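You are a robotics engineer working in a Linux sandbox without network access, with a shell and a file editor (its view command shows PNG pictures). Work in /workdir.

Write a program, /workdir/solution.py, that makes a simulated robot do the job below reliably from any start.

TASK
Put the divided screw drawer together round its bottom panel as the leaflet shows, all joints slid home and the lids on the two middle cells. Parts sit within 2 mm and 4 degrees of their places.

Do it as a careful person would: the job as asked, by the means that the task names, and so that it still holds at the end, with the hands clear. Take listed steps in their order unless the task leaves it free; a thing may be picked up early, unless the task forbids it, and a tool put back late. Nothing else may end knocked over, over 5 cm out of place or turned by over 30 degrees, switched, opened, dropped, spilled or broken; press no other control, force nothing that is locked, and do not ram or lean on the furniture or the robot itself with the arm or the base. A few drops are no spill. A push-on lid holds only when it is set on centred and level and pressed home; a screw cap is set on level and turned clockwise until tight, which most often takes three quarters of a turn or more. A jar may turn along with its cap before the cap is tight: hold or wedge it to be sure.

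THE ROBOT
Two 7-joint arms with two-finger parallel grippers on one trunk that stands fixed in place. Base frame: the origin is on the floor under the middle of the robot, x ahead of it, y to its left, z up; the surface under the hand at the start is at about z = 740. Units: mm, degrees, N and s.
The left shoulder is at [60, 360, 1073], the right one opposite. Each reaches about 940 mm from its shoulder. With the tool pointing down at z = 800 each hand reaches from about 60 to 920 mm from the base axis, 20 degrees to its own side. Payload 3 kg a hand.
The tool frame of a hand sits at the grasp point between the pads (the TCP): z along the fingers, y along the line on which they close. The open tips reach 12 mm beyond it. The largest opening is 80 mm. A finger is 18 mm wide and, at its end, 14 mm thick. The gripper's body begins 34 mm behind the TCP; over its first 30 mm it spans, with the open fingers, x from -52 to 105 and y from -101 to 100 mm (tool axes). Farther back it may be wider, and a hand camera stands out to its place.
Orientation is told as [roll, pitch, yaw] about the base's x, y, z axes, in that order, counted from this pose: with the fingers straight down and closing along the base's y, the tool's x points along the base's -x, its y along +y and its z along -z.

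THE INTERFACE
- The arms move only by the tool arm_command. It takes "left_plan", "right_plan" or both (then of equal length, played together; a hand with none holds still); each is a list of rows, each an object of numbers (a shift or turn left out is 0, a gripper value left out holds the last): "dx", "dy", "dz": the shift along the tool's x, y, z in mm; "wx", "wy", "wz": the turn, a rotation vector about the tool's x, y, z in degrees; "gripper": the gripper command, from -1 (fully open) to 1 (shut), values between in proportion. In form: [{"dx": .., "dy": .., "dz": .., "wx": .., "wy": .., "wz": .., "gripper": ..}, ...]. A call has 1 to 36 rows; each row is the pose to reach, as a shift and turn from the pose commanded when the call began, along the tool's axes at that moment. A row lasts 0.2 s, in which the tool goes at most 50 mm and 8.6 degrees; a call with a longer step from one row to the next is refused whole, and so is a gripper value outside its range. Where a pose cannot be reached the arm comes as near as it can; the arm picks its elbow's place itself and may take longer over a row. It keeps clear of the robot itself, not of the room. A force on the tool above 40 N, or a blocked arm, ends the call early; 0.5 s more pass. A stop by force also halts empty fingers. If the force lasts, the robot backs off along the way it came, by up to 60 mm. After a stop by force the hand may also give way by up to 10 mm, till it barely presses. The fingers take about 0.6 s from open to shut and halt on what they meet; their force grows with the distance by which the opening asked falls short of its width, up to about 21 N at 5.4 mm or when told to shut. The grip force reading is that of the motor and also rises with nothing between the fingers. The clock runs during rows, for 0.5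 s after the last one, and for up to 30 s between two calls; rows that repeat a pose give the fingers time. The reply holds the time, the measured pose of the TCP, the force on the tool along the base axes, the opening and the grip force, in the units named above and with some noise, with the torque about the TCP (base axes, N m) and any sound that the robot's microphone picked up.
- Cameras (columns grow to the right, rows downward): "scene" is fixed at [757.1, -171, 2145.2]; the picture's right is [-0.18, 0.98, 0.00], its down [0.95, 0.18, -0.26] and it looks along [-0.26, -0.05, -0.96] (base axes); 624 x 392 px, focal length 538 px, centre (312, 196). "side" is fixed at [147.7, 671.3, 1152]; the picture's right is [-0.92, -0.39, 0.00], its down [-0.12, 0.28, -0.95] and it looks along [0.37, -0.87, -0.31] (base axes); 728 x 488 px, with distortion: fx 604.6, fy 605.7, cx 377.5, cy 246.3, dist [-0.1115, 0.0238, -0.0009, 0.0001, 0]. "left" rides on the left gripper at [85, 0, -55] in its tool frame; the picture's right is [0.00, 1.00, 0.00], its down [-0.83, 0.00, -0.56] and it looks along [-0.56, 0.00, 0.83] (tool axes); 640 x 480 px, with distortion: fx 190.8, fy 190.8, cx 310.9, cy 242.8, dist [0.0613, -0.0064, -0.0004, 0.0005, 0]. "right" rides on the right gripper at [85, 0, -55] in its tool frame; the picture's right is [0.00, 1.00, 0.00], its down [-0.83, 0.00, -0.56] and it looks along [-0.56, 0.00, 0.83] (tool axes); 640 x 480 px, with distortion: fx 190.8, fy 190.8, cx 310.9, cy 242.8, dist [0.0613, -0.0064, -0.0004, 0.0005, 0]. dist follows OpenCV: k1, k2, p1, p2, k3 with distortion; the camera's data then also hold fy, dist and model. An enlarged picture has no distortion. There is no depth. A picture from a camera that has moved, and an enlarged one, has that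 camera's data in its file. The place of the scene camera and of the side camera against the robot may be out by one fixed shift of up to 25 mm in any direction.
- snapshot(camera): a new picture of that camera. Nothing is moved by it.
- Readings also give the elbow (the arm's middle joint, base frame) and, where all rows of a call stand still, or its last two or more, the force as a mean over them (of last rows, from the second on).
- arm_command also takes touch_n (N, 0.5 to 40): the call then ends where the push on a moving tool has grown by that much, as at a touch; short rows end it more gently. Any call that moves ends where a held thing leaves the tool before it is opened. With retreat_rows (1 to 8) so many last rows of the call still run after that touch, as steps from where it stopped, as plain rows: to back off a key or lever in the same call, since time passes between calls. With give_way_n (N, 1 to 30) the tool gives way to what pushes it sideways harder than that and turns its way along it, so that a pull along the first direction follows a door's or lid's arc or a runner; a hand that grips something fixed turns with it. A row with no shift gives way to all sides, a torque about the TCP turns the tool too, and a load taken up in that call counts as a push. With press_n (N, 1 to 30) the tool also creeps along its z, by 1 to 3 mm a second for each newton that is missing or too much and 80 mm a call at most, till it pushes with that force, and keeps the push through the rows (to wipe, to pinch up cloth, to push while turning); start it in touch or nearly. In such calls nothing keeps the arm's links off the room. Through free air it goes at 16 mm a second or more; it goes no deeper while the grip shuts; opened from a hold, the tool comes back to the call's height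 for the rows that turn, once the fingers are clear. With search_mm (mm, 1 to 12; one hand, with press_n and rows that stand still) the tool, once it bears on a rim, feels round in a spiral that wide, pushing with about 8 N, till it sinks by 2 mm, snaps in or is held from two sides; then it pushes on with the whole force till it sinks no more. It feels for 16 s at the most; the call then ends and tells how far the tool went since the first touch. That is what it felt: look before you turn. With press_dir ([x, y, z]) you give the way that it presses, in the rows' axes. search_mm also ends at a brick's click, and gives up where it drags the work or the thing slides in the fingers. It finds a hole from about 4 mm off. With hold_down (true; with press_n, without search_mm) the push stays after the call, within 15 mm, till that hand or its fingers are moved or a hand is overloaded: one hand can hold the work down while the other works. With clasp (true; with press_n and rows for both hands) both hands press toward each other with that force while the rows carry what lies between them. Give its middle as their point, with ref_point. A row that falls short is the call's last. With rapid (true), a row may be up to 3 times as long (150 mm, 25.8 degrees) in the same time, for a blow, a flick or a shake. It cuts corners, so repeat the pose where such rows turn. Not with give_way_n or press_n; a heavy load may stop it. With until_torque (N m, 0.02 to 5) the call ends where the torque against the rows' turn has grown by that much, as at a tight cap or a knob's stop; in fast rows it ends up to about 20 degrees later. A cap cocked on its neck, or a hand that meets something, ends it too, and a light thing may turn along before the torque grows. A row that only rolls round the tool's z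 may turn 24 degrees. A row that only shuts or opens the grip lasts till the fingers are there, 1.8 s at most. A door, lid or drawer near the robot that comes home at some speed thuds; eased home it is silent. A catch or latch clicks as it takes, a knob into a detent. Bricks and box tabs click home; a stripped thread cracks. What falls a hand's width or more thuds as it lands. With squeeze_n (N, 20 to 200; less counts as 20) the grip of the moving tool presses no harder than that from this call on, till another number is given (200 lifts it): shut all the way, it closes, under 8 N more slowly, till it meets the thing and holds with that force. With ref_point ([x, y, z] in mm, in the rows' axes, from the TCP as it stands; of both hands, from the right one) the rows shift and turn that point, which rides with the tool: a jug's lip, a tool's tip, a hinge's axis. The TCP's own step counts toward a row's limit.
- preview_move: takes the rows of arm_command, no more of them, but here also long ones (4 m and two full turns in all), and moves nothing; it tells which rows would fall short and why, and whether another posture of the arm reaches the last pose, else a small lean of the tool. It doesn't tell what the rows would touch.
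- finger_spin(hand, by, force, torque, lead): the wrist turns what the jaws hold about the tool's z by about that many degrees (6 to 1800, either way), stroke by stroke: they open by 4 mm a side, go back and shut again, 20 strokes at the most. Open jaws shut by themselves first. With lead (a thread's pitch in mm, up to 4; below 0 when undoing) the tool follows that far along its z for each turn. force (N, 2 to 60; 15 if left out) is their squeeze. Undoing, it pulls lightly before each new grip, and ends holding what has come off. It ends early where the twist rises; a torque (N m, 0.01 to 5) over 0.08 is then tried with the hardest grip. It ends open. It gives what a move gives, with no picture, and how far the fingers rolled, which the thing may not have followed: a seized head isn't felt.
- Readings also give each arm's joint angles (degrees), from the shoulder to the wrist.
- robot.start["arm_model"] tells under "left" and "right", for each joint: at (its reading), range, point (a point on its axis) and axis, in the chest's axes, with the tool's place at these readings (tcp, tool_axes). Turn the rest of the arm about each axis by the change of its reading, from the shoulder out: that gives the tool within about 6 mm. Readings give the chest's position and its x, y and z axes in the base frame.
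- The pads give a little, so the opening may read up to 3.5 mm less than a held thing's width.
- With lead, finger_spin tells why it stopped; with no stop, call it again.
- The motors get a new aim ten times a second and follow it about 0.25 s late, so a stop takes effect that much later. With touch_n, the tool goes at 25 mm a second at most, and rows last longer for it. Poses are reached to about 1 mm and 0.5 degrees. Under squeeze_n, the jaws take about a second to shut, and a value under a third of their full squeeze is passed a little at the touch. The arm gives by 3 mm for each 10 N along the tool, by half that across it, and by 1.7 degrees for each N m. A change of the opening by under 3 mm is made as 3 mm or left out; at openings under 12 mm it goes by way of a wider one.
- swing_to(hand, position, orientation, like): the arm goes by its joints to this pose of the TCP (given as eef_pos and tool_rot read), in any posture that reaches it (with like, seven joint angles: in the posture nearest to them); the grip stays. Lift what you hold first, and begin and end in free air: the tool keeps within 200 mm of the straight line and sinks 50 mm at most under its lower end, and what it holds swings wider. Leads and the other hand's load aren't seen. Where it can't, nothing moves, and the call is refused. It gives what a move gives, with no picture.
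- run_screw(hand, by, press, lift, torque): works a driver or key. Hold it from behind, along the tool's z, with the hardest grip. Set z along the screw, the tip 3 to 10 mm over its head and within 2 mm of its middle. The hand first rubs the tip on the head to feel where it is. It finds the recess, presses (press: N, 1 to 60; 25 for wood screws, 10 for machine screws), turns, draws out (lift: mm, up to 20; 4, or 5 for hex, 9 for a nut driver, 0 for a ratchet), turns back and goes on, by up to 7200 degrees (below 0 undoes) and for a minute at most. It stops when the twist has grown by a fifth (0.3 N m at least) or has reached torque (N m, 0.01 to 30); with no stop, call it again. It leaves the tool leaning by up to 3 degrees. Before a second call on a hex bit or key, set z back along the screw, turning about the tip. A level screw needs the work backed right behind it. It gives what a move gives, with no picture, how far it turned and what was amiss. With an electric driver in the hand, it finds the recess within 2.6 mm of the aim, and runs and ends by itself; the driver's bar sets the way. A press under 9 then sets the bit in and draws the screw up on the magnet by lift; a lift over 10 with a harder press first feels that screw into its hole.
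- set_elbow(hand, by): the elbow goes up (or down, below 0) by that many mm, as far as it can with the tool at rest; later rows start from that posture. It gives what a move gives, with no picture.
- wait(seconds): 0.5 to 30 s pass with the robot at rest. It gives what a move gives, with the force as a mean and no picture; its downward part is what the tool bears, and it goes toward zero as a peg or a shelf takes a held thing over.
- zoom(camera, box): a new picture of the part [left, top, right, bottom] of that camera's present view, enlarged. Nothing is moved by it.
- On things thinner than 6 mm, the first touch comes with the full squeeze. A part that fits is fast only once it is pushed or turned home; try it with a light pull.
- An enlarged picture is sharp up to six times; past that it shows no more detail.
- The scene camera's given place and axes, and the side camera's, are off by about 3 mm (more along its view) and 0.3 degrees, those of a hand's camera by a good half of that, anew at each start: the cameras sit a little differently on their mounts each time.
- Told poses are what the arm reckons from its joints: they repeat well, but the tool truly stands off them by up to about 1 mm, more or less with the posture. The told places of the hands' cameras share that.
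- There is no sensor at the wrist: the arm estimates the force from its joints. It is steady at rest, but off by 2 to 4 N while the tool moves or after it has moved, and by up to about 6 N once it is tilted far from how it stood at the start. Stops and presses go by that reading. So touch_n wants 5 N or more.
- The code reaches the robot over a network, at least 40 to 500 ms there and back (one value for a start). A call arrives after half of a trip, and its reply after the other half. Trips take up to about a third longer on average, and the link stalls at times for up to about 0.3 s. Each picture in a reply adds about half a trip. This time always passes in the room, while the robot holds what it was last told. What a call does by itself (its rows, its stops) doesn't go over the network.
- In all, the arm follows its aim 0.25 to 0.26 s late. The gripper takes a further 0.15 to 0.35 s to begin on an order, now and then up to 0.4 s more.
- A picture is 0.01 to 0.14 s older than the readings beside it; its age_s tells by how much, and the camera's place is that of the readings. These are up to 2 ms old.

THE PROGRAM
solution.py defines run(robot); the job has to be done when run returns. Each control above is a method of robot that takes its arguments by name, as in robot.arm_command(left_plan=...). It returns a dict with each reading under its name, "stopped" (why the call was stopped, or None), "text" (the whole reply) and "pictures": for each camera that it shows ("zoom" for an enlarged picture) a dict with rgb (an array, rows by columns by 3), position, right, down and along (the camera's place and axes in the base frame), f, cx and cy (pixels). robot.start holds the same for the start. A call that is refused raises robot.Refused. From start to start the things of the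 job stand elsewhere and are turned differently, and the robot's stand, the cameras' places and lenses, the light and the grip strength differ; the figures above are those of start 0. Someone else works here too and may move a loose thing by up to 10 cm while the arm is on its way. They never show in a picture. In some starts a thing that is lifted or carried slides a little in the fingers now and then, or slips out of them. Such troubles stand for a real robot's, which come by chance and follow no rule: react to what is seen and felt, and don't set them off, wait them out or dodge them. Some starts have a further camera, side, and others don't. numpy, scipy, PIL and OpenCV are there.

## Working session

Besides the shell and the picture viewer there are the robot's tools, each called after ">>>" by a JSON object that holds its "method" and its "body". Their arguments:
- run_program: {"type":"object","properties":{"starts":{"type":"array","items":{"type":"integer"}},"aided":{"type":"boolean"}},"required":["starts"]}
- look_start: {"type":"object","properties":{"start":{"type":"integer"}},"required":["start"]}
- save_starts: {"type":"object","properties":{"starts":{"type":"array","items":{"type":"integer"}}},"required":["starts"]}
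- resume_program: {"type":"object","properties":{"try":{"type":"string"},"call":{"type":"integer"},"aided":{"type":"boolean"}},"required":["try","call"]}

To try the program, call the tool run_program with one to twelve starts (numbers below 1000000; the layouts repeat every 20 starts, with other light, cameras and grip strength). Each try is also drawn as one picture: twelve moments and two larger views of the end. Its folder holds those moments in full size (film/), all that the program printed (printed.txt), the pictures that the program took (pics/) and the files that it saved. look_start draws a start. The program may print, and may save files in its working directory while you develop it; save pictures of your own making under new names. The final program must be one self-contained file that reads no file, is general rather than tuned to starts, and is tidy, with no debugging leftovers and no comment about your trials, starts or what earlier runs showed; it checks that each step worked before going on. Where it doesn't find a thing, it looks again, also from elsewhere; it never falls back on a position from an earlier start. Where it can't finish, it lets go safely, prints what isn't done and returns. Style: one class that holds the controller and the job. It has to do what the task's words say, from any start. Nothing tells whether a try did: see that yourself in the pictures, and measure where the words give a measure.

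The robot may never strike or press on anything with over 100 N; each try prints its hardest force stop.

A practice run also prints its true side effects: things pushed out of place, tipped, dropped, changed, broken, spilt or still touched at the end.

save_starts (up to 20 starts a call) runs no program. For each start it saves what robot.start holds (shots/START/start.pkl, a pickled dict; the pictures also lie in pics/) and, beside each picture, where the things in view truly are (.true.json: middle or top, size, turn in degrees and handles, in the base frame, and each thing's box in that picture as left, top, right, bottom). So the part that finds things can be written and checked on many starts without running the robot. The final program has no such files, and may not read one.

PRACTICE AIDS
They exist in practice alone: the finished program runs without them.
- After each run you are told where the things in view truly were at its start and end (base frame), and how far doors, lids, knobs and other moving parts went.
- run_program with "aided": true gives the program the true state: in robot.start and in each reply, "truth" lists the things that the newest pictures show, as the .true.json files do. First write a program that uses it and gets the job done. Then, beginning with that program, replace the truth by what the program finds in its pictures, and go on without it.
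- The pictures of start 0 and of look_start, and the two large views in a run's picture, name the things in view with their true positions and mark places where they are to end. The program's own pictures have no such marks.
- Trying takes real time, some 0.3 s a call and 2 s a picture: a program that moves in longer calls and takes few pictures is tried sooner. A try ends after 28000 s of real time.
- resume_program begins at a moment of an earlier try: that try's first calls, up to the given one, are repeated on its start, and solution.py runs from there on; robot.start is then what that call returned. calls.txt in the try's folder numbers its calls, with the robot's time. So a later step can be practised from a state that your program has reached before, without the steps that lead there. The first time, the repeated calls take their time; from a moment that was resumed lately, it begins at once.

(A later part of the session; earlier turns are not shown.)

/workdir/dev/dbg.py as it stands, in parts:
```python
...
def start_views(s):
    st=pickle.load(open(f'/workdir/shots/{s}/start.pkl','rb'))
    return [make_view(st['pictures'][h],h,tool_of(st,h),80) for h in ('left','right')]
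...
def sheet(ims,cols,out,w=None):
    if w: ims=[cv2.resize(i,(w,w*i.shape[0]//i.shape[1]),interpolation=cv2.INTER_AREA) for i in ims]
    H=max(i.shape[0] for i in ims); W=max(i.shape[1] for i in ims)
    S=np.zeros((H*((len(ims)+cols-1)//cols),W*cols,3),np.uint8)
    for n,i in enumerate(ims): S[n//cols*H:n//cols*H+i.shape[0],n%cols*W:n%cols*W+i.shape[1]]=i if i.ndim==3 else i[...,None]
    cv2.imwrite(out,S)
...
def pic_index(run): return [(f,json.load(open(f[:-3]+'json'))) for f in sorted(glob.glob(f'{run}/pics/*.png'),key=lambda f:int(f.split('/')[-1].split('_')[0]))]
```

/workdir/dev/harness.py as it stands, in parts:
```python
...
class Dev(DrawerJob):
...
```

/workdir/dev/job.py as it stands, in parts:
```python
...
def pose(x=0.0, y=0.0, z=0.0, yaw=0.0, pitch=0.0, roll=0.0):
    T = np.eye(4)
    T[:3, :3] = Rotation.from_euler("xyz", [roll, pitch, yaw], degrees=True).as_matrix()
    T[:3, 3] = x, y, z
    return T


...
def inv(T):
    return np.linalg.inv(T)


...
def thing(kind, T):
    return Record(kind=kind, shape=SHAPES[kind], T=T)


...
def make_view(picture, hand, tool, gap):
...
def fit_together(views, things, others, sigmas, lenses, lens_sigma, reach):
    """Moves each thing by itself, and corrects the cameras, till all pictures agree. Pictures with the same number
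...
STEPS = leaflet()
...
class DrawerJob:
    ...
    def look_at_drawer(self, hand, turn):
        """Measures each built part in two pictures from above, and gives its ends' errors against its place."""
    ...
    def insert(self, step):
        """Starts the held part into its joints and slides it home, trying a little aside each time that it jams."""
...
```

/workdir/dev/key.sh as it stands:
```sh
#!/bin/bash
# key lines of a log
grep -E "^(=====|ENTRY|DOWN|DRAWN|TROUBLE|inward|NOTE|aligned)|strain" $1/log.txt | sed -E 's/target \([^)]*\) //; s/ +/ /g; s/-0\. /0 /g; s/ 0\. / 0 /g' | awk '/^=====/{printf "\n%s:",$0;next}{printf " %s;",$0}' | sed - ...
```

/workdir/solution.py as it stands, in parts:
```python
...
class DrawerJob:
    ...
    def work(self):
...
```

View /workdir/runs/026_start52/film.png

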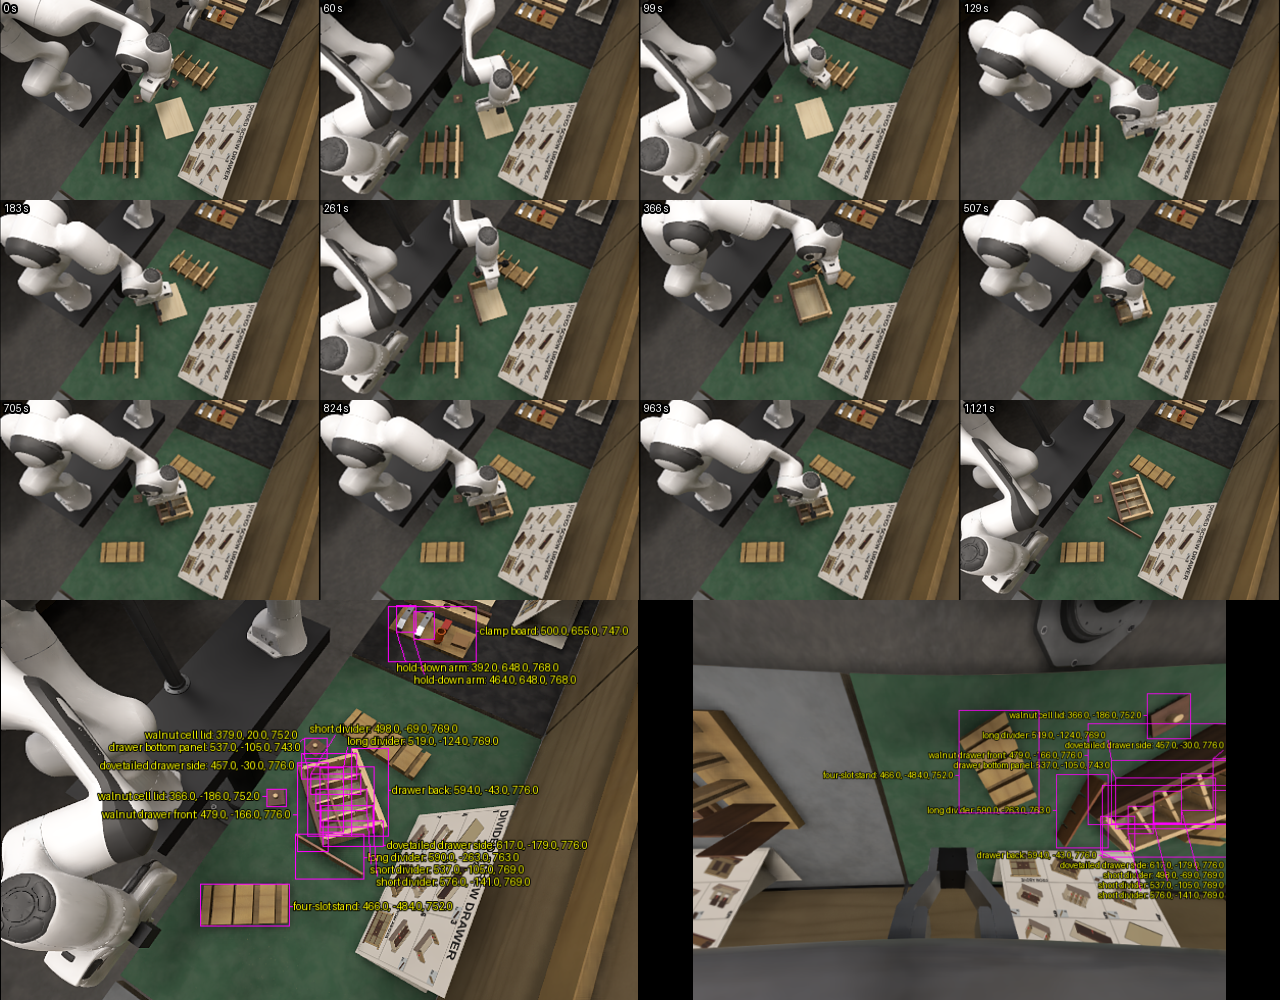

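```bash
cd /workdir/runs/026_start52 && head -c 600 calls.txt; echo; grep -n -E "zoom|snapshot" calls.txt | wc -l; sed -n '380,520p' calls.txt | cut -c1-110 | awk '{printf "%s | ", $0} END {print ""}' | head -c 5000
```

```text
1 2.6 s arm_command
2 3.8 s arm_command
3 3.9 s snapshot
4 6.1 s arm_command
5 6.2 s snapshot
6 10.2 s arm_command
7 13.0 s arm_command
8 13.1 s snapshot
9 15.5 s arm_command
10 15.6 s snapshot
11 42.5 s arm_command
12 48.5 s arm_command
13 48.6 s zoom
14 52.4 s arm_command
15 52.5 s zoom
16 54.5 s arm_command
17 54.6 s zoom
18 57.4 s arm_command
19 57.5 s zoom
20 60.4 s arm_command
21 60.5 s zoom
22 62.3 s arm_command
23 66.5 s arm_command
24 69.8 s arm_command
25 69.9 s zoom
26 72.8 s arm_command
27 72.9 s zoom
28 74.9 s arm_command
29 75.0 s zoom
30 77.8 s arm_command
31 77.9 s zoom
32 80.8
205
380 583.9 s arm_command | 381 584.0 s zoom | 382 584.2 s zoom | 383 585.6 s arm_command | 384 586.7 s arm_command | 385 587.9 s arm_command | 386 589.1 s arm_command | 387 590.3 s arm_command | 388 592.1 s arm_command | 389 592.2 s zoom | 390 592.3 s zoom | 391 598.6 s arm_command | 392 600.0 s arm_command | 393 601.4 s arm_command | 394 603.0 s arm_command | 395 606.3 s arm_command | 396 606.4 s zoom | 397 607.8 s arm_command | 398 607.9 s zoom | 399 609.6 s preview_move | 400 611.4 s arm_command | 401 612.8 s arm_command | 402 615.6 s arm_command | 403 617.5 s arm_command | 404 619.3 s arm_command | 405 621.3 s arm_command | 406 624.5 s arm_command | 407 624.6 s zoom | 408 626.4 s arm_command | 409 626.4 s zoom | 410 634.0 s arm_command | 411 634.0 s zoom | 412 635.5 s arm_command | 413 635.6 s zoom | 414 641.8 s arm_command | 415 641.9 s zoom | 416 644.1 s arm_command | 417 644.1 s zoom | 418 648.2 s arm_command | 419 652.8 s arm_command | 420 656.2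 s arm_command | 421 656.2 s snapshot | 422 658.5 s arm_command | 423 658.6 s snapshot | 424 662.6 s arm_command | 425 666.1 s arm_command | 426 666.2 s snapshot | 427 669.4 s arm_command | 428 669.5 s snapshot | 429 673.6 s preview_move | 430 675.8 s arm_command | 431 676.6 s arm_command | 432 676.7 s zoom | 433 678.2 s arm_command | 434 680.6 s arm_command | 435 681.8 s arm_command | 436 683.2 s arm_command | 437 685.1 s arm_command | 438 691.9 s arm_command | 439 693.0 s arm_command | 440 693.1 s zoom | 441 693.3 s zoom | 442 696.9 s arm_command | 443 697.0 s zoom | 444 697.1 s zoom | 445 698.6 s arm_command | 446 699.8 s arm_command | 447 701.0 s arm_command | 448 702.2 s arm_command | 449 703.4 s arm_command | 450 704.6 s arm_command | 451 706.7 s arm_command | 452 706.8 s zoom | 453 707.0 s zoom | 454 708.0 s arm_command | 455 708.8 s arm_command | 456 708.9 s zoom | 457 709.0 s zoom | 458 710.8 s arm_command | 459 712.0 s arm_command | 460 713.1 s arm_command | 461 714.4 s arm_command | 462 715.5 s arm_command | 463 716.7 s arm_command | 464 717.9 s arm_command | 465 719.1 s arm_command | 466 720.3 s arm_command | 467 721.5 s arm_command | 468 723.8 s arm_command | 469 723.8 s zoom | 470 724.0 s zoom | 471 725.1 s arm_command | 472 725.9 s arm_command | 473 726.0 s zoom | 474 726.1 s zoom | 475 727.5 s arm_command | 476 728.7 s arm_command | 477 729.9 s arm_command | 478 732.0 s arm_command | 479 732.1 s zoom | 480 732.2 s zoom | 481 733.3 s arm_command | 482 734.1 s arm_command | 483 734.2 s zoom | 484 734.3 s zoom | 485 736.2 s arm_command | 486 737.4 s arm_command | 487 738.6 s arm_command | 488 739.8 s arm_command | 489 741.0 s arm_command | 490 742.2 s arm_command | 491 743.4 s arm_command | 492 744.5 s arm_command | 493 746.3 s arm_command | 494 746.4 s zoom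 | 495 746.5 s zoom | 496 747.9 s arm_command | 497 748.7 s arm_command | 498 748.8 s zoom | 499 748.9 s zoom | 500 750.3 s arm_command | 501 751.5 s arm_command | 502 752.7 s arm_command | 503 753.9 s arm_command | 504 755.0 s arm_command | 505 756.4 s arm_command | 506 757.6 s arm_command | 507 758.8 s arm_command | 508 759.9 s arm_command | 509 761.7 s arm_command | 510 761.8 s zoom | 511 762.0 s zoom | 512 763.1 s arm_command | 513 763.8 s arm_command | 514 763.9 s zoom | 515 764.1 s zoom | 516 765.4 s arm_command | 517 766.6 s arm_command | 518 767.8 s arm_command | 519 769.0 s arm_command | 520 770.2 s arm_command | 
```

```bash
cd /workdir/runs/026_start52 && python3 -c "
import sys; sys.path.insert(0,'/workdir/dev')
from dbg import *
fs=[f for f,m in pic_index('.') if 394<=int(f.split('/')[-1].split('_')[0])<=419]
print(fs)
sheet([cv2.imread(f) for f in fs][:6],2,'/workdir/pics/a.png',800)
"
```

```text
['./pics/409_zoom.png', './pics/410_zoom.png', './pics/413_zoom.png', './pics/414_zoom.png', './pics/419_zoom.png']
```

View /workdir/pics/a.png

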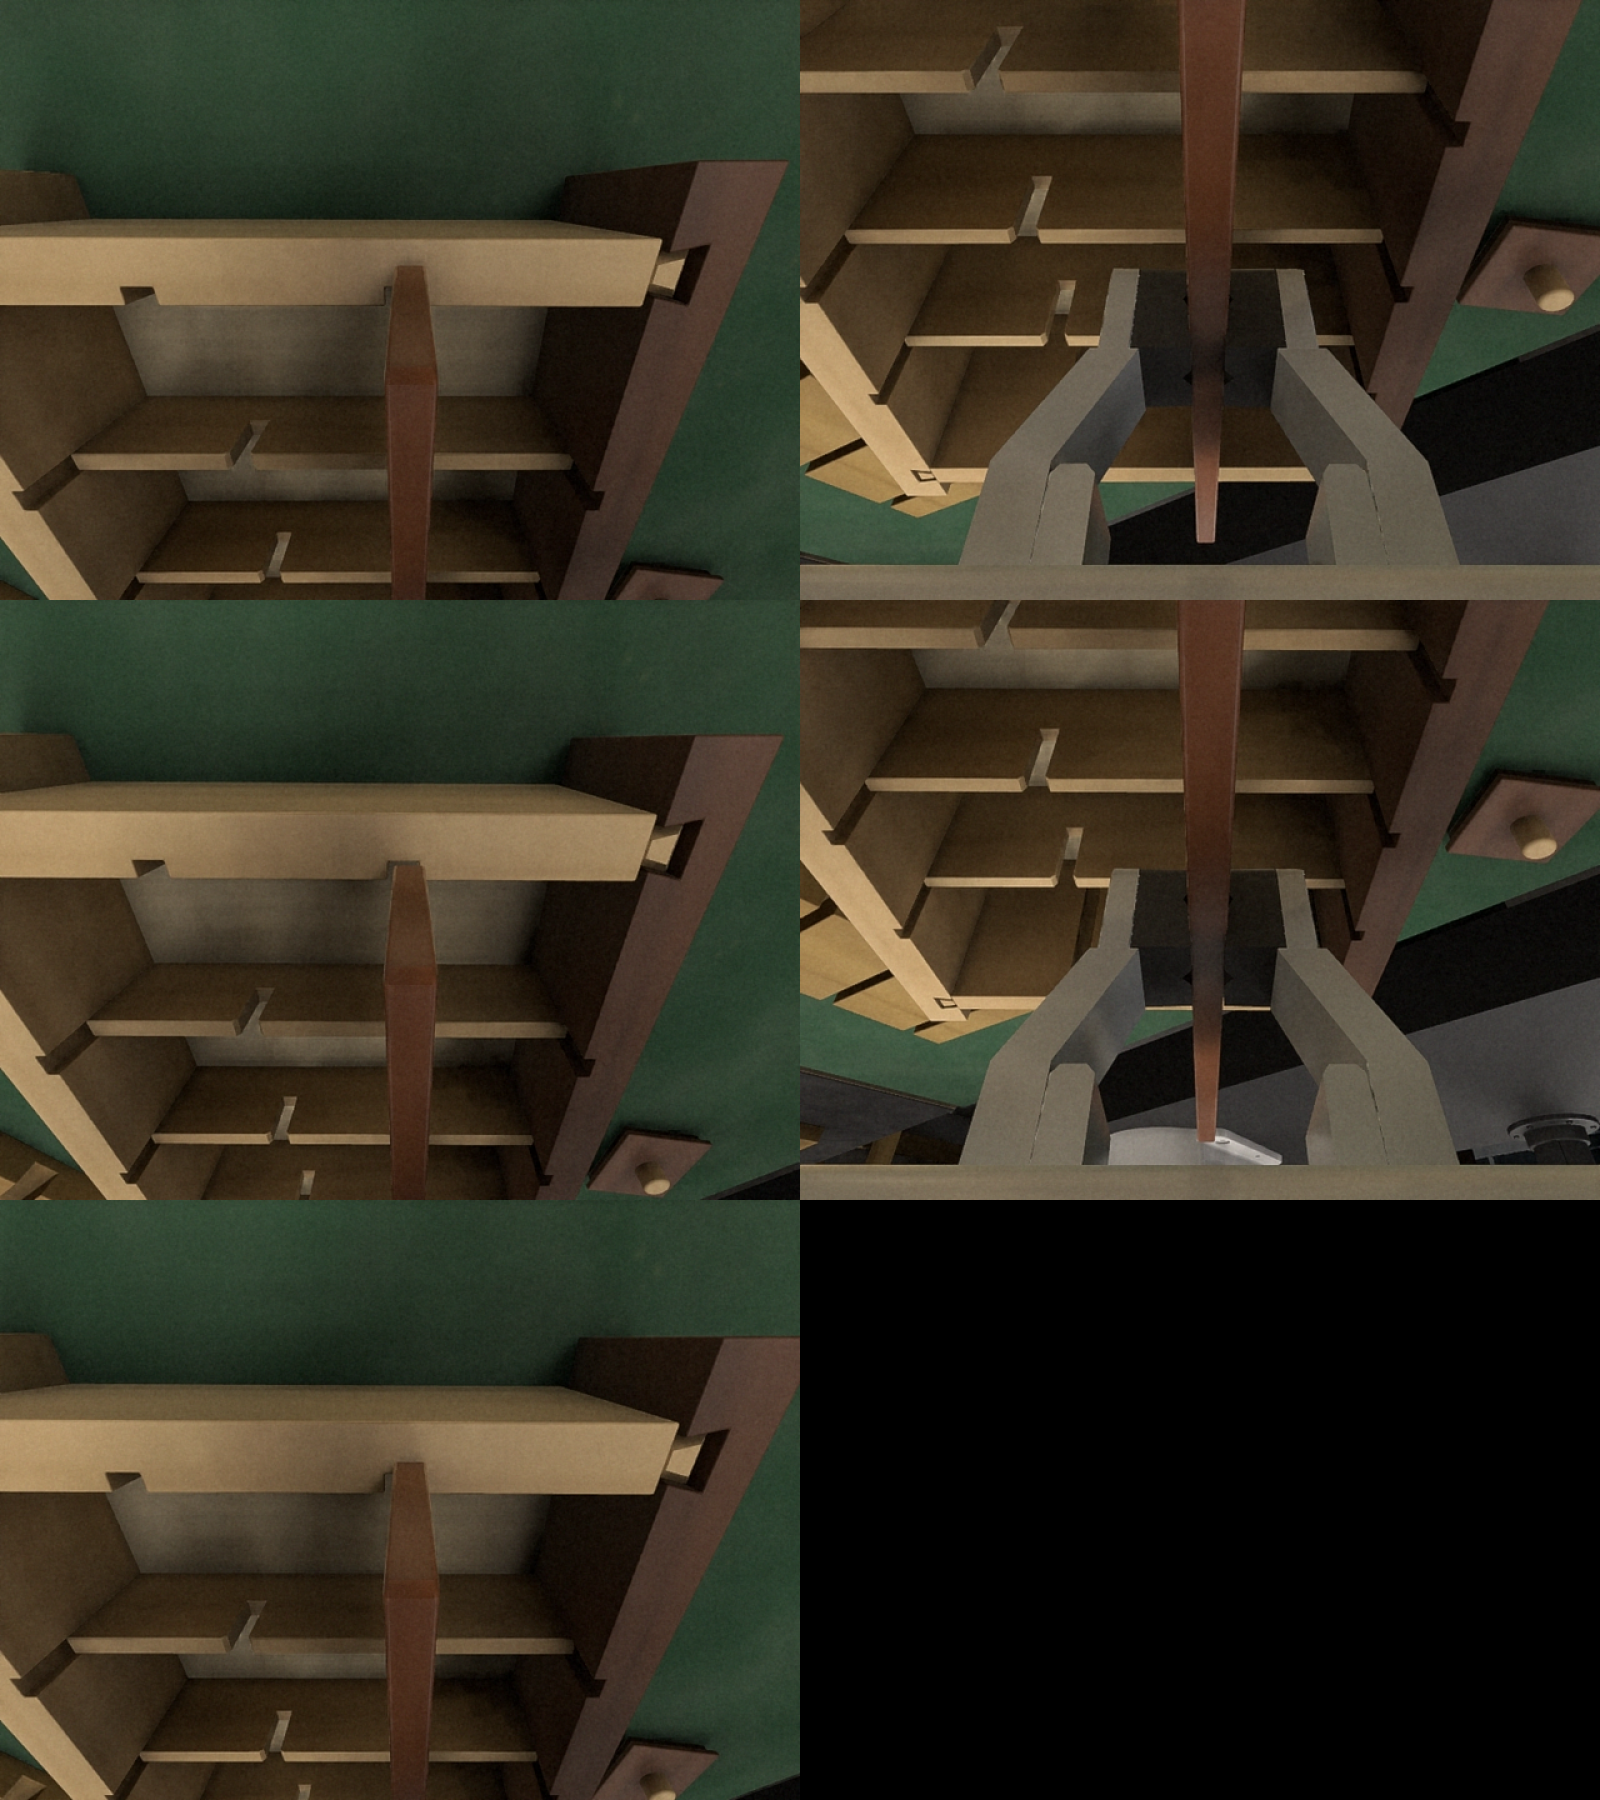

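```bash
cd /workdir && cp solution.py dev/fallback_026.py && cat > dev/devrun.py <<'E'
import sys; sys.path.insert(0,'/workdir/dev')
from harness import *
def run(robot): Dev(robot).work()
E
cp dev/devrun.py solution.py
```

```text
(no output)
```

>>> {"method": "run_program", "body": {"starts": [52,43,50], "aided": true}}

```text
start 52: the program ran to its end; ended at 780 s after 489 calls; force stops 0; side effects: none; picture: runs/027_start52/film.png
truly, at the start (base frame, mm): drawer bottom panel middle [605.0, -177.0, 743.0], turned -43.0 degrees; walnut drawer front middle [488.0, -471.0, 784.0], turned -58.0 degrees; drawer back middle [537.0, -440.0, 784.0], turned 122.0 degrees; dovetailed drawer side middle [617.0, 133.0, 784.0], turned 83.0 degrees; long divider middle [389.0, -532.0, 771.0], turned -58.0 degrees; walnut cell lid middle [497.0, 13.0, 752.0], turned 80.0 degrees; dovetailed drawer side middle [674.0, 125.0, 784.0], turned 83.0 degrees; long divider middle [439.0, -501.0, 771.0], turned -58.0 degrees; walnut cell lid middle [366.0, -186.0, 752.0], turned -53.0 degrees; short divider middle [444.0, 155.0, 771.0], turned -97.0 degrees; short divider middle [502.0, 147.0, 771.0], turned -97.0 degrees; short divider middle [559.0, 140.0, 771.0], turned -97.0 degrees; five-slot stand middle [559.0, 140.0, 752.0], turned -97.0 degrees; screw drawer leaflet middle [860.0, -227.0, 873.0], turned -88.0 degrees; four-slot stand middle [463.0, -486.0, 752.0], turned -58.0 degrees
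truly, at the end (base frame, mm): drawer bottom panel middle [532.0, -109.0, 743.0], turned -43.0 degrees; walnut drawer front middle [476.0, -171.0, 776.0], turned -43.0 degrees; drawer back middle [590.0, -47.0, 776.0], turned 137.0 degrees; dovetailed drawer side middle [452.0, -35.0, 776.0], turned -133.0 degrees; long divider middle [515.0, -128.0, 769.0], turned 138.0 degrees; walnut cell lid middle [552.0, -127.0, 797.0], turned 48.0 degrees; dovetailed drawer side middle [614.0, -183.0, 776.0], turned 47.0 degrees; long divider middle [550.0, -89.0, 769.0], turned 138.0 degrees; walnut cell lid middle [513.0, -91.0, 797.0], turned -42.0 degrees; short divider middle [494.0, -73.0, 769.0], turned -133.0 degrees; short divider middle [533.0, -109.0, 769.0], turned -133.0 degrees; short divider middle [572.0, -144.0, 769.0], turned -133.0 degrees; hold-down arm middle [392.0, 648.0, 768.0], turned -90.0 degrees; hold-down arm middle [464.0, 648.0, 768.0], turned -90.0 degrees; four-slot stand middle [463.0, -486.0, 752.0], turned -58.0 degrees; clamp board middle [500.0, 655.0, 747.0], turned -90.0 degrees
The drawer is put together.

start 43: the program ran to its end; ended at 761 s after 428 calls; force stops 0; side effects: none; picture: runs/027_start43/film.png
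truly, at the start (base frame, mm): drawer bottom panel middle [765.0, -146.0, 743.0], turned -172.0 degrees; walnut drawer front middle [731.0, -525.0, 784.0], turned -86.0 degrees; drawer back middle [789.0, -522.0, 784.0], turned 94.0 degrees; dovetailed drawer side middle [723.0, 101.0, 784.0], turned 85.0 degrees; long divider middle [615.0, -533.0, 771.0], turned -86.0 degrees; walnut cell lid middle [583.0, -129.0, 752.0], turned 4.0 degrees; dovetailed drawer side middle [781.0, 95.0, 784.0], turned 85.0 degrees; long divider middle [673.0, -529.0, 771.0], turned -86.0 degrees; walnut cell lid middle [639.0, -336.0, 752.0], turned -123.0 degrees; short divider middle [550.0, 117.0, 771.0], turned -95.0 degrees; short divider middle [608.0, 111.0, 771.0], turned -95.0 degrees; short divider middle [665.0, 106.0, 771.0], turned -95.0 degrees; five-slot stand middle [665.0, 106.0, 752.0], turned -95.0 degrees; four-slot stand middle [702.0, -527.0, 752.0], turned -86.0 degrees
truly, at the end (base frame, mm): drawer bottom panel middle [666.0, -158.0, 743.0], turned -172.0 degrees; walnut drawer front middle [653.0, -74.0, 776.0], turned -172.0 degrees; drawer back middle [677.0, -242.0, 776.0], turned 8.0 degrees; dovetailed drawer side middle [773.0, -141.0, 776.0], turned 98.0 degrees; long divider middle [661.0, -131.0, 769.0], turned -171.0 degrees; walnut cell lid middle [691.0, -154.0, 797.0], turned 9.0 degrees; dovetailed drawer side middle [557.0, -174.0, 776.0], turned -81.0 degrees; long divider middle [668.0, -184.0, 769.0], turned -172.0 degrees; walnut cell lid middle [639.0, -162.0, 797.0], turned -171.0 degrees; short divider middle [717.0, -150.0, 769.0], turned -82.0 degrees; short divider middle [665.0, -158.0, 769.0], turned -82.0 degrees;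 short divider middle [612.0, -165.0, 769.0], turned -82.0 degrees; hold-down arm middle [592.0, 649.0, 768.0], turned -90.0 degrees; hold-down arm middle [664.0, 649.0, 768.0], turned -90.0 degrees; four-slot stand middle [700.0, -528.0, 752.0], turned -87.0 degrees; clamp board middle [700.0, 655.0, 747.0], turned -90.0 degrees
The drawer is put together.

start 50: the program ran to its end; ended at 922 s after 545 calls; force stops 0; side effects: none; picture: runs/027_start50/film.png
truly, at the start (base frame, mm): drawer bottom panel middle [570.0, -152.0, 743.0], turned 96.0 degrees; walnut drawer front middle [640.0, -334.0, 784.0], turned -78.0 degrees; drawer back middle [696.0, -322.0, 784.0], turned 102.0 degrees; dovetailed drawer side middle [670.0, 150.0, 784.0], turned 83.0 degrees; long divider middle [527.0, -359.0, 771.0], turned -78.0 degrees; walnut cell lid middle [457.0, 20.0, 752.0], turned -129.0 degrees; dovetailed drawer side middle [727.0, 143.0, 784.0], turned 83.0 degrees; long divider middle [583.0, -347.0, 771.0], turned -78.0 degrees; walnut cell lid middle [413.0, -217.0, 752.0], turned 146.0 degrees; short divider middle [497.0, 171.0, 771.0], turned -97.0 degrees; short divider middle [555.0, 164.0, 771.0], turned -97.0 degrees; short divider middle [612.0, 157.0, 771.0], turned -97.0 degrees; four-slot stand middle [611.0, -341.0, 752.0], turned -78.0 degrees; screw drawer leaflet middle [886.0, -138.0, 873.0], turned -93.0 degrees; five-slot stand middle [612.0, 157.0, 752.0], turned -97.0 degrees
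truly, at the end (base frame, mm): drawer bottom panel middle [454.0, -104.0, 743.0], turned 92.0 degrees; walnut drawer front middle [370.0, -108.0, 776.0], turned -88.0 degrees; drawer back middle [538.0, -102.0, 776.0], turned 92.0 degrees; dovetailed drawer side middle [451.0, 4.0, 776.0], turned -178.0 degrees; long divider middle [428.0, -106.0, 769.0], turned -88.0 degrees; walnut cell lid middle [455.0, -131.0, 797.0], turned -88.0 degrees; dovetailed drawer side middle [458.0, -214.0, 776.0], turned 2.0 degrees; long divider middle [481.0, -104.0, 769.0], turned -88.0 degrees; walnut cell lid middle [453.0, -79.0, 797.0], turned -179.0 degrees; short divider middle [453.0, -52.0, 769.0], turned -178.0 degrees; short divider middle [454.0, -105.0, 769.0], turned -178.0 degrees; short divider middle [456.0, -158.0, 769.0], turned -178.0 degrees; hold-down arm middle [442.0, 699.0, 768.0], turned -90.0 degrees; hold-down arm middle [514.0, 699.0, 768.0], turned -90.0 degrees; clamp board middle [550.0, 705.0, 747.0], turned -90.0 degrees; stop block middle [586.0, 735.0, 760.0], turned -90.0 degrees
The drawer is put together.
```

```bash
cd /workdir/runs && for s in 52 43 50; do echo "## $s"; ../dev/key.sh 027_start$s | sed -E 's/aligned \[[^]]*\];//g' | cut -c1-330; done; grep -E "^     ?(long|lid)" 027_start52/log.txt | sed -E 's/ +/ /g' | head -20; cat 026_start52/pics/409_zoom.json; python3 -c "
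import sys; sys.path.insert(0,'/workdir/dev')
from dbg import *
print([f.split('/')[-1][:-4] for f,m in pic_index('026_start52')][110:150])"
```

```text
## 52

front:    inward -0.51; DOWN [-0.74 -0.55 -0.06 -0.74 -0.31 0.01] -0.03; DRAWN [ 0.08 -0.23 0.56 0.08 0.01 0.18];
left side:    ENTRY [ 0.97 0.53 -7.27 0.95 -0.57 -5.02]; inward 0.18; DOWN [-2.94 1.21 0.35 -2.95 0.16 -0.2 ] 0.04; DRAWN [ 0.17 0.54 1.15 0.16 -0.52 -0.28];
right side:    ENTRY [ 0.39 -0.13 -6.14 0.39 -0.15 -7.06]; inward 0.49; DOWN [ 1.03 -0.67 0.3 1.03 -0.77 -0.57] -0.08; DRAWN [ 0.04 -0.01 0.07 0.04 0.18 -0.51];
back: strain 0.38; strain 0.38;  ENTRY [-0.66 -0.28 -5.72 -0.66 -0.2 -6.26]; inward -0.34; DOWN [-0.26 -1.22 0.45 -0.26 -0.91 -0.32] 0.06; DRAWN [ 0.19 -0.63 0.55 0.19 0.87 -0.22];
short divider 1: strain 0.30; strain 0.32;  ENTRY [ -1.21 -0.34 -6.77 -1.26 -0.45 -10.76]; DOWN [-1.26 0.23 1.73 -1.31 0.13 -2.26] -0.02;
short divider 2: strain 0.09; strain 0.04;  ENTRY [ 0.21 -0.19 -5.88 0.21 0.17 -5.98]; DOWN [-0.13 0.25 0.83 -0.13 0.33 0.18] 0.46;
short divider 3: strain 0.08; strain 0.02;  ENTRY [-0.07 -0.14 -5.31 -0.07 0.01 -5.37]; DOWN [-0.41 0.22 0.19 -0.41 0.37 0.13] 0.16;
long divider 1: strain 0.15; strain 0.08;  ENTRY [ -1.37 -0.1 -1.99 -1.52 -0.33 -10.22]; strain 0.07;  ENTRY [-0.23 -0.28 -5.61 -0.24 -0.25 -6.88]; DOWN [-0.15 -0.61 -0.25 -0.15 -0.58 -0.78] -0.43;
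long divider 2: strain 0.09; strain 0.01;  ENTRY [-0.34 -0.81 -3.21 -0.39 -0.9 -8. ]; strain 0.10;  ENTRY [ 0.15 -0.02 -5.91 0.15 0.2 -5.77]; DOWN [ 0.24 -0.21 1.14 0.24 0.01 2.02] 1.44;
lid 1: strain 0.09; strain 0.11;  DOWN [0.6 0.4 0.9 0.6 0.35 0.72] 0.82;
lid 2: strain 0.10; strain 0.09;  DOWN [ 0.13 0.24 -0.41 0.13 0.11 -0.38] -0.39;
## 43

front:    inward -0.75; DOWN [-0.73 -0.84 0.15 -0.73 -1.26 -0.58] -0.22; DRAWN [-0.21 0.61 -0.07 -0.21 0.2 -0.36];
left side:    ENTRY [ 0.25 -0.46 -6.7 0.25 -0.03 -6.3 ]; inward 0.00; DOWN [-0.33 -0.68 0.65 -0.33 -0.23 -0.27] 0.38; DRAWN [ 1.09 0.01 0.75 1.08 0.17 -0.17];
right side:    ENTRY [-0.3 0.59 -6.95 -0.3 0.34 -7.31]; inward 1.56; DOWN [ 1.19 -1.27 0.05 1.19 -1.74 -0.38] -0.13; DRAWN [-0.14 -0.14 0.01 -0.14 -0.6 0.15];
back: strain 0.53; strain 0.53;  ENTRY [ 0.05 -0.29 -6.64 0.04 -0.46 -5.07]; inward 1.27; DOWN [ 0.04 -2.02 -0.26 0.04 -2.26 -0.43] -0.34; DRAWN [ 0.29 -0.02 -0.5 0.29 -0.21 0.22];
short divider 1: strain 0.01; strain 0.01;  ENTRY [ 0.15 -0.01 -8.28 0.14 -0.04 -7.2 ]; DOWN [ 0.32 0.39 -0.41 0.32 0.63 -0.16] -0.27;
short divider 2: strain 0.04; strain 0.02;  ENTRY [ 0.34 0.14 -5.71 0.34 0.17 -5.69]; DOWN [-0.49 0.67 -0.11 -0.49 0.7 -0.09] -0.10;
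short divider 3: strain 0.14; strain 0.16;  ENTRY [-0.79 0.05 -6.23 -0.79 -0.09 -5.85]; DOWN [-0.73 0.22 0.07 -0.73 0.35 0.45] 0.29;
long divider 1: strain 0.06; strain 0.05;  ENTRY [ 0.09 -0.29 -7.39 0.09 0.06 -6.34]; DOWN [-0.23 -0.27 -0.42 -0.23 0.07 -1.59] -1.20;
long divider 2: strain 0.21; strain 0.22;  ENTRY [-0.18 -0.42 -7.8 -0.18 -0.13 -7.08]; DOWN [ 0.31 -0.11 -1.52 0.31 -0.19 -1.53] -1.53;
lid 1: strain 0.04; strain 0.09;  DOWN [ 0.6 0.34 -0.49 0.6 0.48 -0.57] -0.53;
lid 2: strain 0.06; strain 0.09;  DOWN [ 1.11 0 -0.32 1.11 -0.03 -0.3 ] -0.31;
## 50

front:    inward -0.61; DOWN [ 0.16 0.39 -0.65 0.15 -0.54 0.37] -0.13; DRAWN [ 0.14 0.29 -0.13 0.14 -0.64 0.46];
left side:    ENTRY [-0.08 -0.15 -7.2 -0.08 -0.17 -6.13]; inward 0.80; DOWN [-1.86 -0.77 -0.18 -1.86 -1.31 -0.2 ] -0.19; DRAWN [ 0.25 0.01 0.14 0.25 -0.81 -0.46];
right side:    ENTRY [ -7.13 -0.54 9.46 -8.76 -0.4 -13.75];   ENTRY [-0.05 -0.24 -7.04 -0.05 -0.22 -6.79]; inward 0.67; DOWN [ 0.45 -1.97 -1.32 0.45 -1.94 0.19] -0.46; DRAWN [0.28 0.17 0.3 0.28 0.45 0.36];
back: strain 0.54; strain 0.56;  ENTRY [ 0.48 0.44 -7.26 0.48 0.14 -7.45]; inward 0.16; DOWN [ 0.14 -0.87 0.52 0.14 -1.72 -0.66] -0.08; DRAWN [-0.18 0.8 0.27 -0.18 -0.32 -0.02];
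short divider 1: strain 0.14; strain 0.18;  ENTRY [-0.15 0.05 -6.18 -0.15 0.63 -6.63]; DOWN [ 0.03 0.16 -0.16 0.03 0.73 0.51] 0.13;
short divider 2: strain 0.07; strain 0.15;  ENTRY [-0.23 -0.16 -7.07 -0.23 -0.15 -6.05]; DOWN [-1.44 -0.39 0.37 -1.44 -0.1 -0.28] 0.00;
short divider 3: strain 0.02; strain 0.10;  ENTRY [-0.45 -0.06 -5.36 -0.45 -0.11 -5.9 ]; DOWN [-0.58 0.14 0.56 -0.59 0.09 -0.54] -0.07;
long divider 1: strain 0.33; strain 0.43;  ENTRY [-0.71 0.06 -5.27 -0.71 0.1 -6.08]; DOWN [-1.32 0.6 0.42 -1.33 1.01 -1.13] -0.61;
long divider 2: strain 0.26; strain 0.37;  ENTRY [ 0.21 -0.12 -4.7 0.21 -0.04 -5.51]; DOWN [-0.86 -0.19 0.14 -0.86 -0.1 -1.03] -0.64;
lid 1: strain 0.21; strain 0.23;  DOWN [ 0.42 0.25 -1.2 0.42 0.14 -1.01] -1.11;
lid 2: strain 0.29; strain 0.33;  DOWN [-0.26 -0.71 -1.02 -0.26 -0.71 -1.14] -1.08; NOTE close up;
 long divider 1 0.86 [ 0.08 -0.13 -0.98 0.08 0.66 -0.11]
 long divider 1 0.85 [-0.21 -0.45 -0. -0.22 0.56 0. ]
 long divider 2 0.80 [-0.15 -0.56 -0.29 -0.16 0.46 0.55]
 long divider 1 0.85 [-0.16 -0.47 -0. -0.17 0.65 0. ]
 long divider 2 0.82 [-0.21 -0.62 -0. -0.22 0.55 0. ]
 lid 1 0.90 [-0.53 -0.1 0.12 -0.53 0.05 0.36]
 long divider 1 0.86 [-0.16 -0.46 0. -0.16 0.64 0. ]
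 long divider 2 0.79 [-0.2 -0.64 0. -0.2 0.55 0. ]
 lid 1 0.86 [-0.75 -0.09 0. -0.75 -0.04 0. ]
 lid 2 0.87 [-0.05 0.05 0.27 -0.05 0.29 0.18]
 long divider 1 0.85 [-0.1 -0.51 -0. -0.11 0.66 -0. ]
 long divider 2 0.79 [-0.14 -0.59 -0. -0.15 0.59 -0. ]
 lid 1 0.87 [-0.7 -0.03 -0. -0.7 -0.1 -0. ]
 lid 2 0.89 [ 0.04 -0.08 0.09 0.04 0.33 0.12]
{"position": [603.0, -210.2, 902.6], "right": [-0.6821, -0.7312, 0.0043], "down": [-0.5947, 0.5583, 0.5786], "along": [-0.4254, 0.3921, -0.8156], "f": 327.9, "cx": 325.1, "cy": 389.0, "age_s": 0.046}['455_zoom', '457_zoom', '459_zoom', '461_zoom', '465_left', '467_left', '470_right', '473_right', '477_zoom', '485_zoom', '486_zoom', '488_zoom', '489_zoom', '498_zoom', '499_zoom', '502_zoom', '503_zoom', '515_zoom', '516_zoom', '519_zoom', '520_zoom', '525_zoom', '526_zoom', '529_zoom', '530_zoom', '541_zoom', '542_zoom', '545_zoom', '546_zoom', '557_zoom', '558_zoom', '561_zoom', '562_zoom', '584_zoom', '585_zoom', '588_zoom', '589_zoom', '599_zoom', '600_zoom', '603_zoom']
```

```bash
cd /workdir/runs && python3 -c "
import sys; sys.path.insert(0,'/workdir/dev')
from dbg import *
fs=[f for f,m in pic_index('026_start52') if 420<=int(f.split('/')[-1].split('_')[0])<=461]
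print([f.split('/')[-1] for f in fs])
ims=[cv2.imread(f) for f in fs][-12:]
sheet([(255*(i/255)**.7).astype(np.uint8) for i in ims[:8]],4,'/workdir/pics/a.png',480)
"
```

```text
['420_zoom.png', '423_zoom.png', '424_zoom.png', '431_zoom.png', '432_zoom.png', '439_zoom.png', '441_zoom.png', '450_zoom.png', '452_zoom.png', '455_zoom.png', '457_zoom.png', '459_zoom.png', '461_zoom.png']
```

View /workdir/pics/a.png

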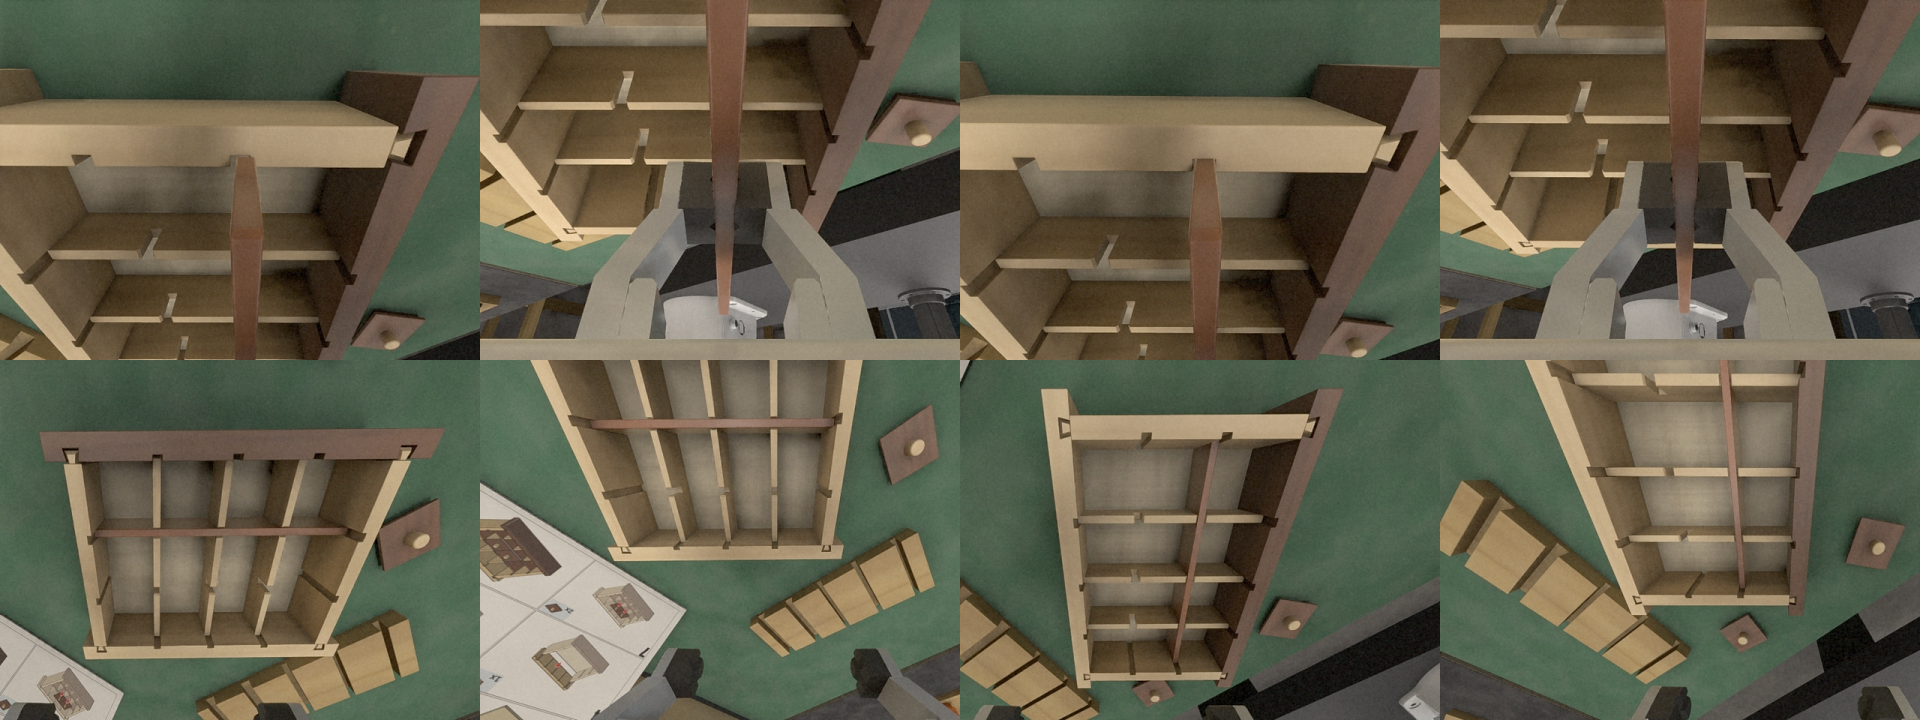

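```bash
cd /workdir/dev && cat > t23.py <<'E'
from dbg import *
from PIL import Image
run='../runs/026_start52'
sv=start_views(0)[0]; CAM=inv(sv.tool)@sv.told
def raw(n,mount=np.eye(4),gap=80):
    f,m=[(f,m) for f,m in pic_index(run) if int(f.split('/')[-1].split('_')[0])==n][0]
    m=dict(m,rgb=np.asarray(Image.open(f).convert('RGB')))
    v=make_view(m,'right',np.eye(4),gap); v.tool=v.told@inv(CAM); v.camera=v.told@mount; return v
nums=[int(f.split('/')[-1].split('_')[0]) for f,m in pic_index(run) if 'zoom' in f]
print(nums[:12])
vs=[raw(n) for n in nums[5:10]]; P=thing('panel',pose(605,-177,743,-43))
print(fit_together(vs,[P],[],[(10,10,0,0,0,5)],[0]*5,(2.5,)*3+(.3,)*3,8)); mount=inv(vs[0].told)@vs[0].camera
class Fake(DrawerJob):
    def __init__(s):
        F=pose(537,-105,743,-43); s.built={'panel':thing('panel',F)}
        for st in STEPS[:8]: s.built[st.name]=thing(st.kind,F@st.place)
        s.built['long divider 1'].T=s.built['long divider 1'].T@pose(*OFF)
        s.things=list(s.built.values())
    def travel(s,*a): pass
    def look(s,*a): return raw(s.q.pop(0),mount)
    def log(s,*a):
        if 'long' in str(a[1]): print(a[0],a[1],('%.2f %s'%(a[2].support,a[2].step) if a[0]=='fit' else a[2:]))
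for OFF in [(0,0,0),(0,1,0),(0,-1,0),(0,1.6,0),(0,-1.6,0),(2,0,0)]:
    print(OFF); j=Fake(); j.q=[439,441,450,452,455,457,459,461]
    for k in range(4): j.look_at_drawer('right',0)
E
export OMP_NUM_THREADS=1 MALLOC_MMAP_THRESHOLD_=1000000000 MALLOC_TRIM_THRESHOLD_=1000000000; python3 t23.py | cut -c1-150 | grep -v "'panel'" | sed -E 's/np.float64|array//g; s/ +/ /g; s/([0-9]\.[0-9]{2})[0-9]+/\1/g'
```

```text
[17, 19, 22, 24, 27, 32, 35, 37, 40, 42, 50, 60]
[0.93]
(0, 0, 0)
 long divider 1 ((0.86), ([ 0.12, 0.01, -0.88, 0.12, 0.36, -0.08]))
 long divider 1 ((0.71), ([ 0.01, -2.01, -11.08, 0.01, -2.04, -11.89]))
fit ['long'] 0.45 [ 0. -0.07 -0.02 -0.18 -0.05 -0. ]
 long divider 1 ((0.45), 'unseen')
 long divider 1 ((0.70), ([ 0.21, -2.12, -11.23, 0.21, -2.08, -11.83]))
(0, 1, 0)
fit ['long'] 0.45 [ 0. -0.12 -0.02 -0.3 0.07 -0. ]
 long divider 1 ((0.44), 'unseen')
fit ['long'] 0.63 [-0.85 -3.92 -6.65 -3.54 4.75 -1.51]
 long divider 1 ((0.38), ([ -2. , -6.78, 2.44, -2.58, -4.5 , -13.05]))
 long divider 1 ((0.85), ([-0.56, -3.37, -0.89, -0.56, -3.46, -0.26]))
 long divider 1 ((0.84), ([-0.76, -3.49, -0.28, -0.76, -3.55, -0.91]))
(0, -1, 0)
 long divider 1 ((0.86), ([ 0.11, 0. , -0.88, 0.11, 0.36, -0.09]))
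 long divider 1 ((0.71), ([ -0.03, -2.01, -11.09, -0.03, -2.04, -11.89]))
fit ['long'] 0.45 [ 0. -0.07 -0.03 -0.19 -0.04 -0. ]
 long divider 1 ((0.45), 'unseen')
 long divider 1 ((0.70), ([ 0.16, -2.12, -11.23, 0.16, -2.08, -11.83]))
(0, 1.6, 0)
 long divider 1 ((0.86), ([ 0.12, 0.01, -0.9 , 0.11, 0.36, -0.09]))
 long divider 1 ((0.71), ([ 0.05, -0.54, -11.05, 0.05, -0.57, -11.9 ]))
fit ['long'] 0.45 [ 0. -0.07 -0.02 -0.2 -0.05 -0. ]
 long divider 1 ((0.45), 'unseen')
 long divider 1 ((0.70), ([ 0.15, -2.08, -11.19, 0.15, -2.03, -11.88]))
(0, -1.6, 0)
 long divider 1 ((0.86), ([ 0.12, 0.01, -0.87, 0.12, 0.35, -0.06]))
 long divider 1 ((0.71), ([ -0.03, 1.38, -10.55, -0.03, 1.47, -11.39]))
fit ['long'] 0.37 [-0. -0.91 1.2 -2.48 0.76 0.05]
 long divider 1 ((0.34), 'unseen')
fit ['long'] 0.65 [-0. 0.45 -6. 0.85 3.93 0.41]
 long divider 1 ((0.39), ([ -4.09, 6.05, 2.88, -5.39, -1.09, -19.5 ]))
(2, 0, 0)
 long divider 1 ((0.85), ([ 1.38, 0.01, -0.83, 1.38, 0.36, -0.09]))
 long divider 1 ((0.70), ([ 1.22, -1.97, -11.04, 1.22, -2.01, -11.89]))
fit ['long'] 0.45 [-0. -0.09 -0.01 -0.22 -0.06 -0.01]
 long divider 1 ((0.45), 'unseen')
fit ['long'] 0.71 [ 0.89 0.2 -0.38 0.65 0.19 -0.04]
 long divider 1 ((0.69), ([ 2.67, -1.59, -11.29, 2.67, -1.7 , -12.55]))
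```

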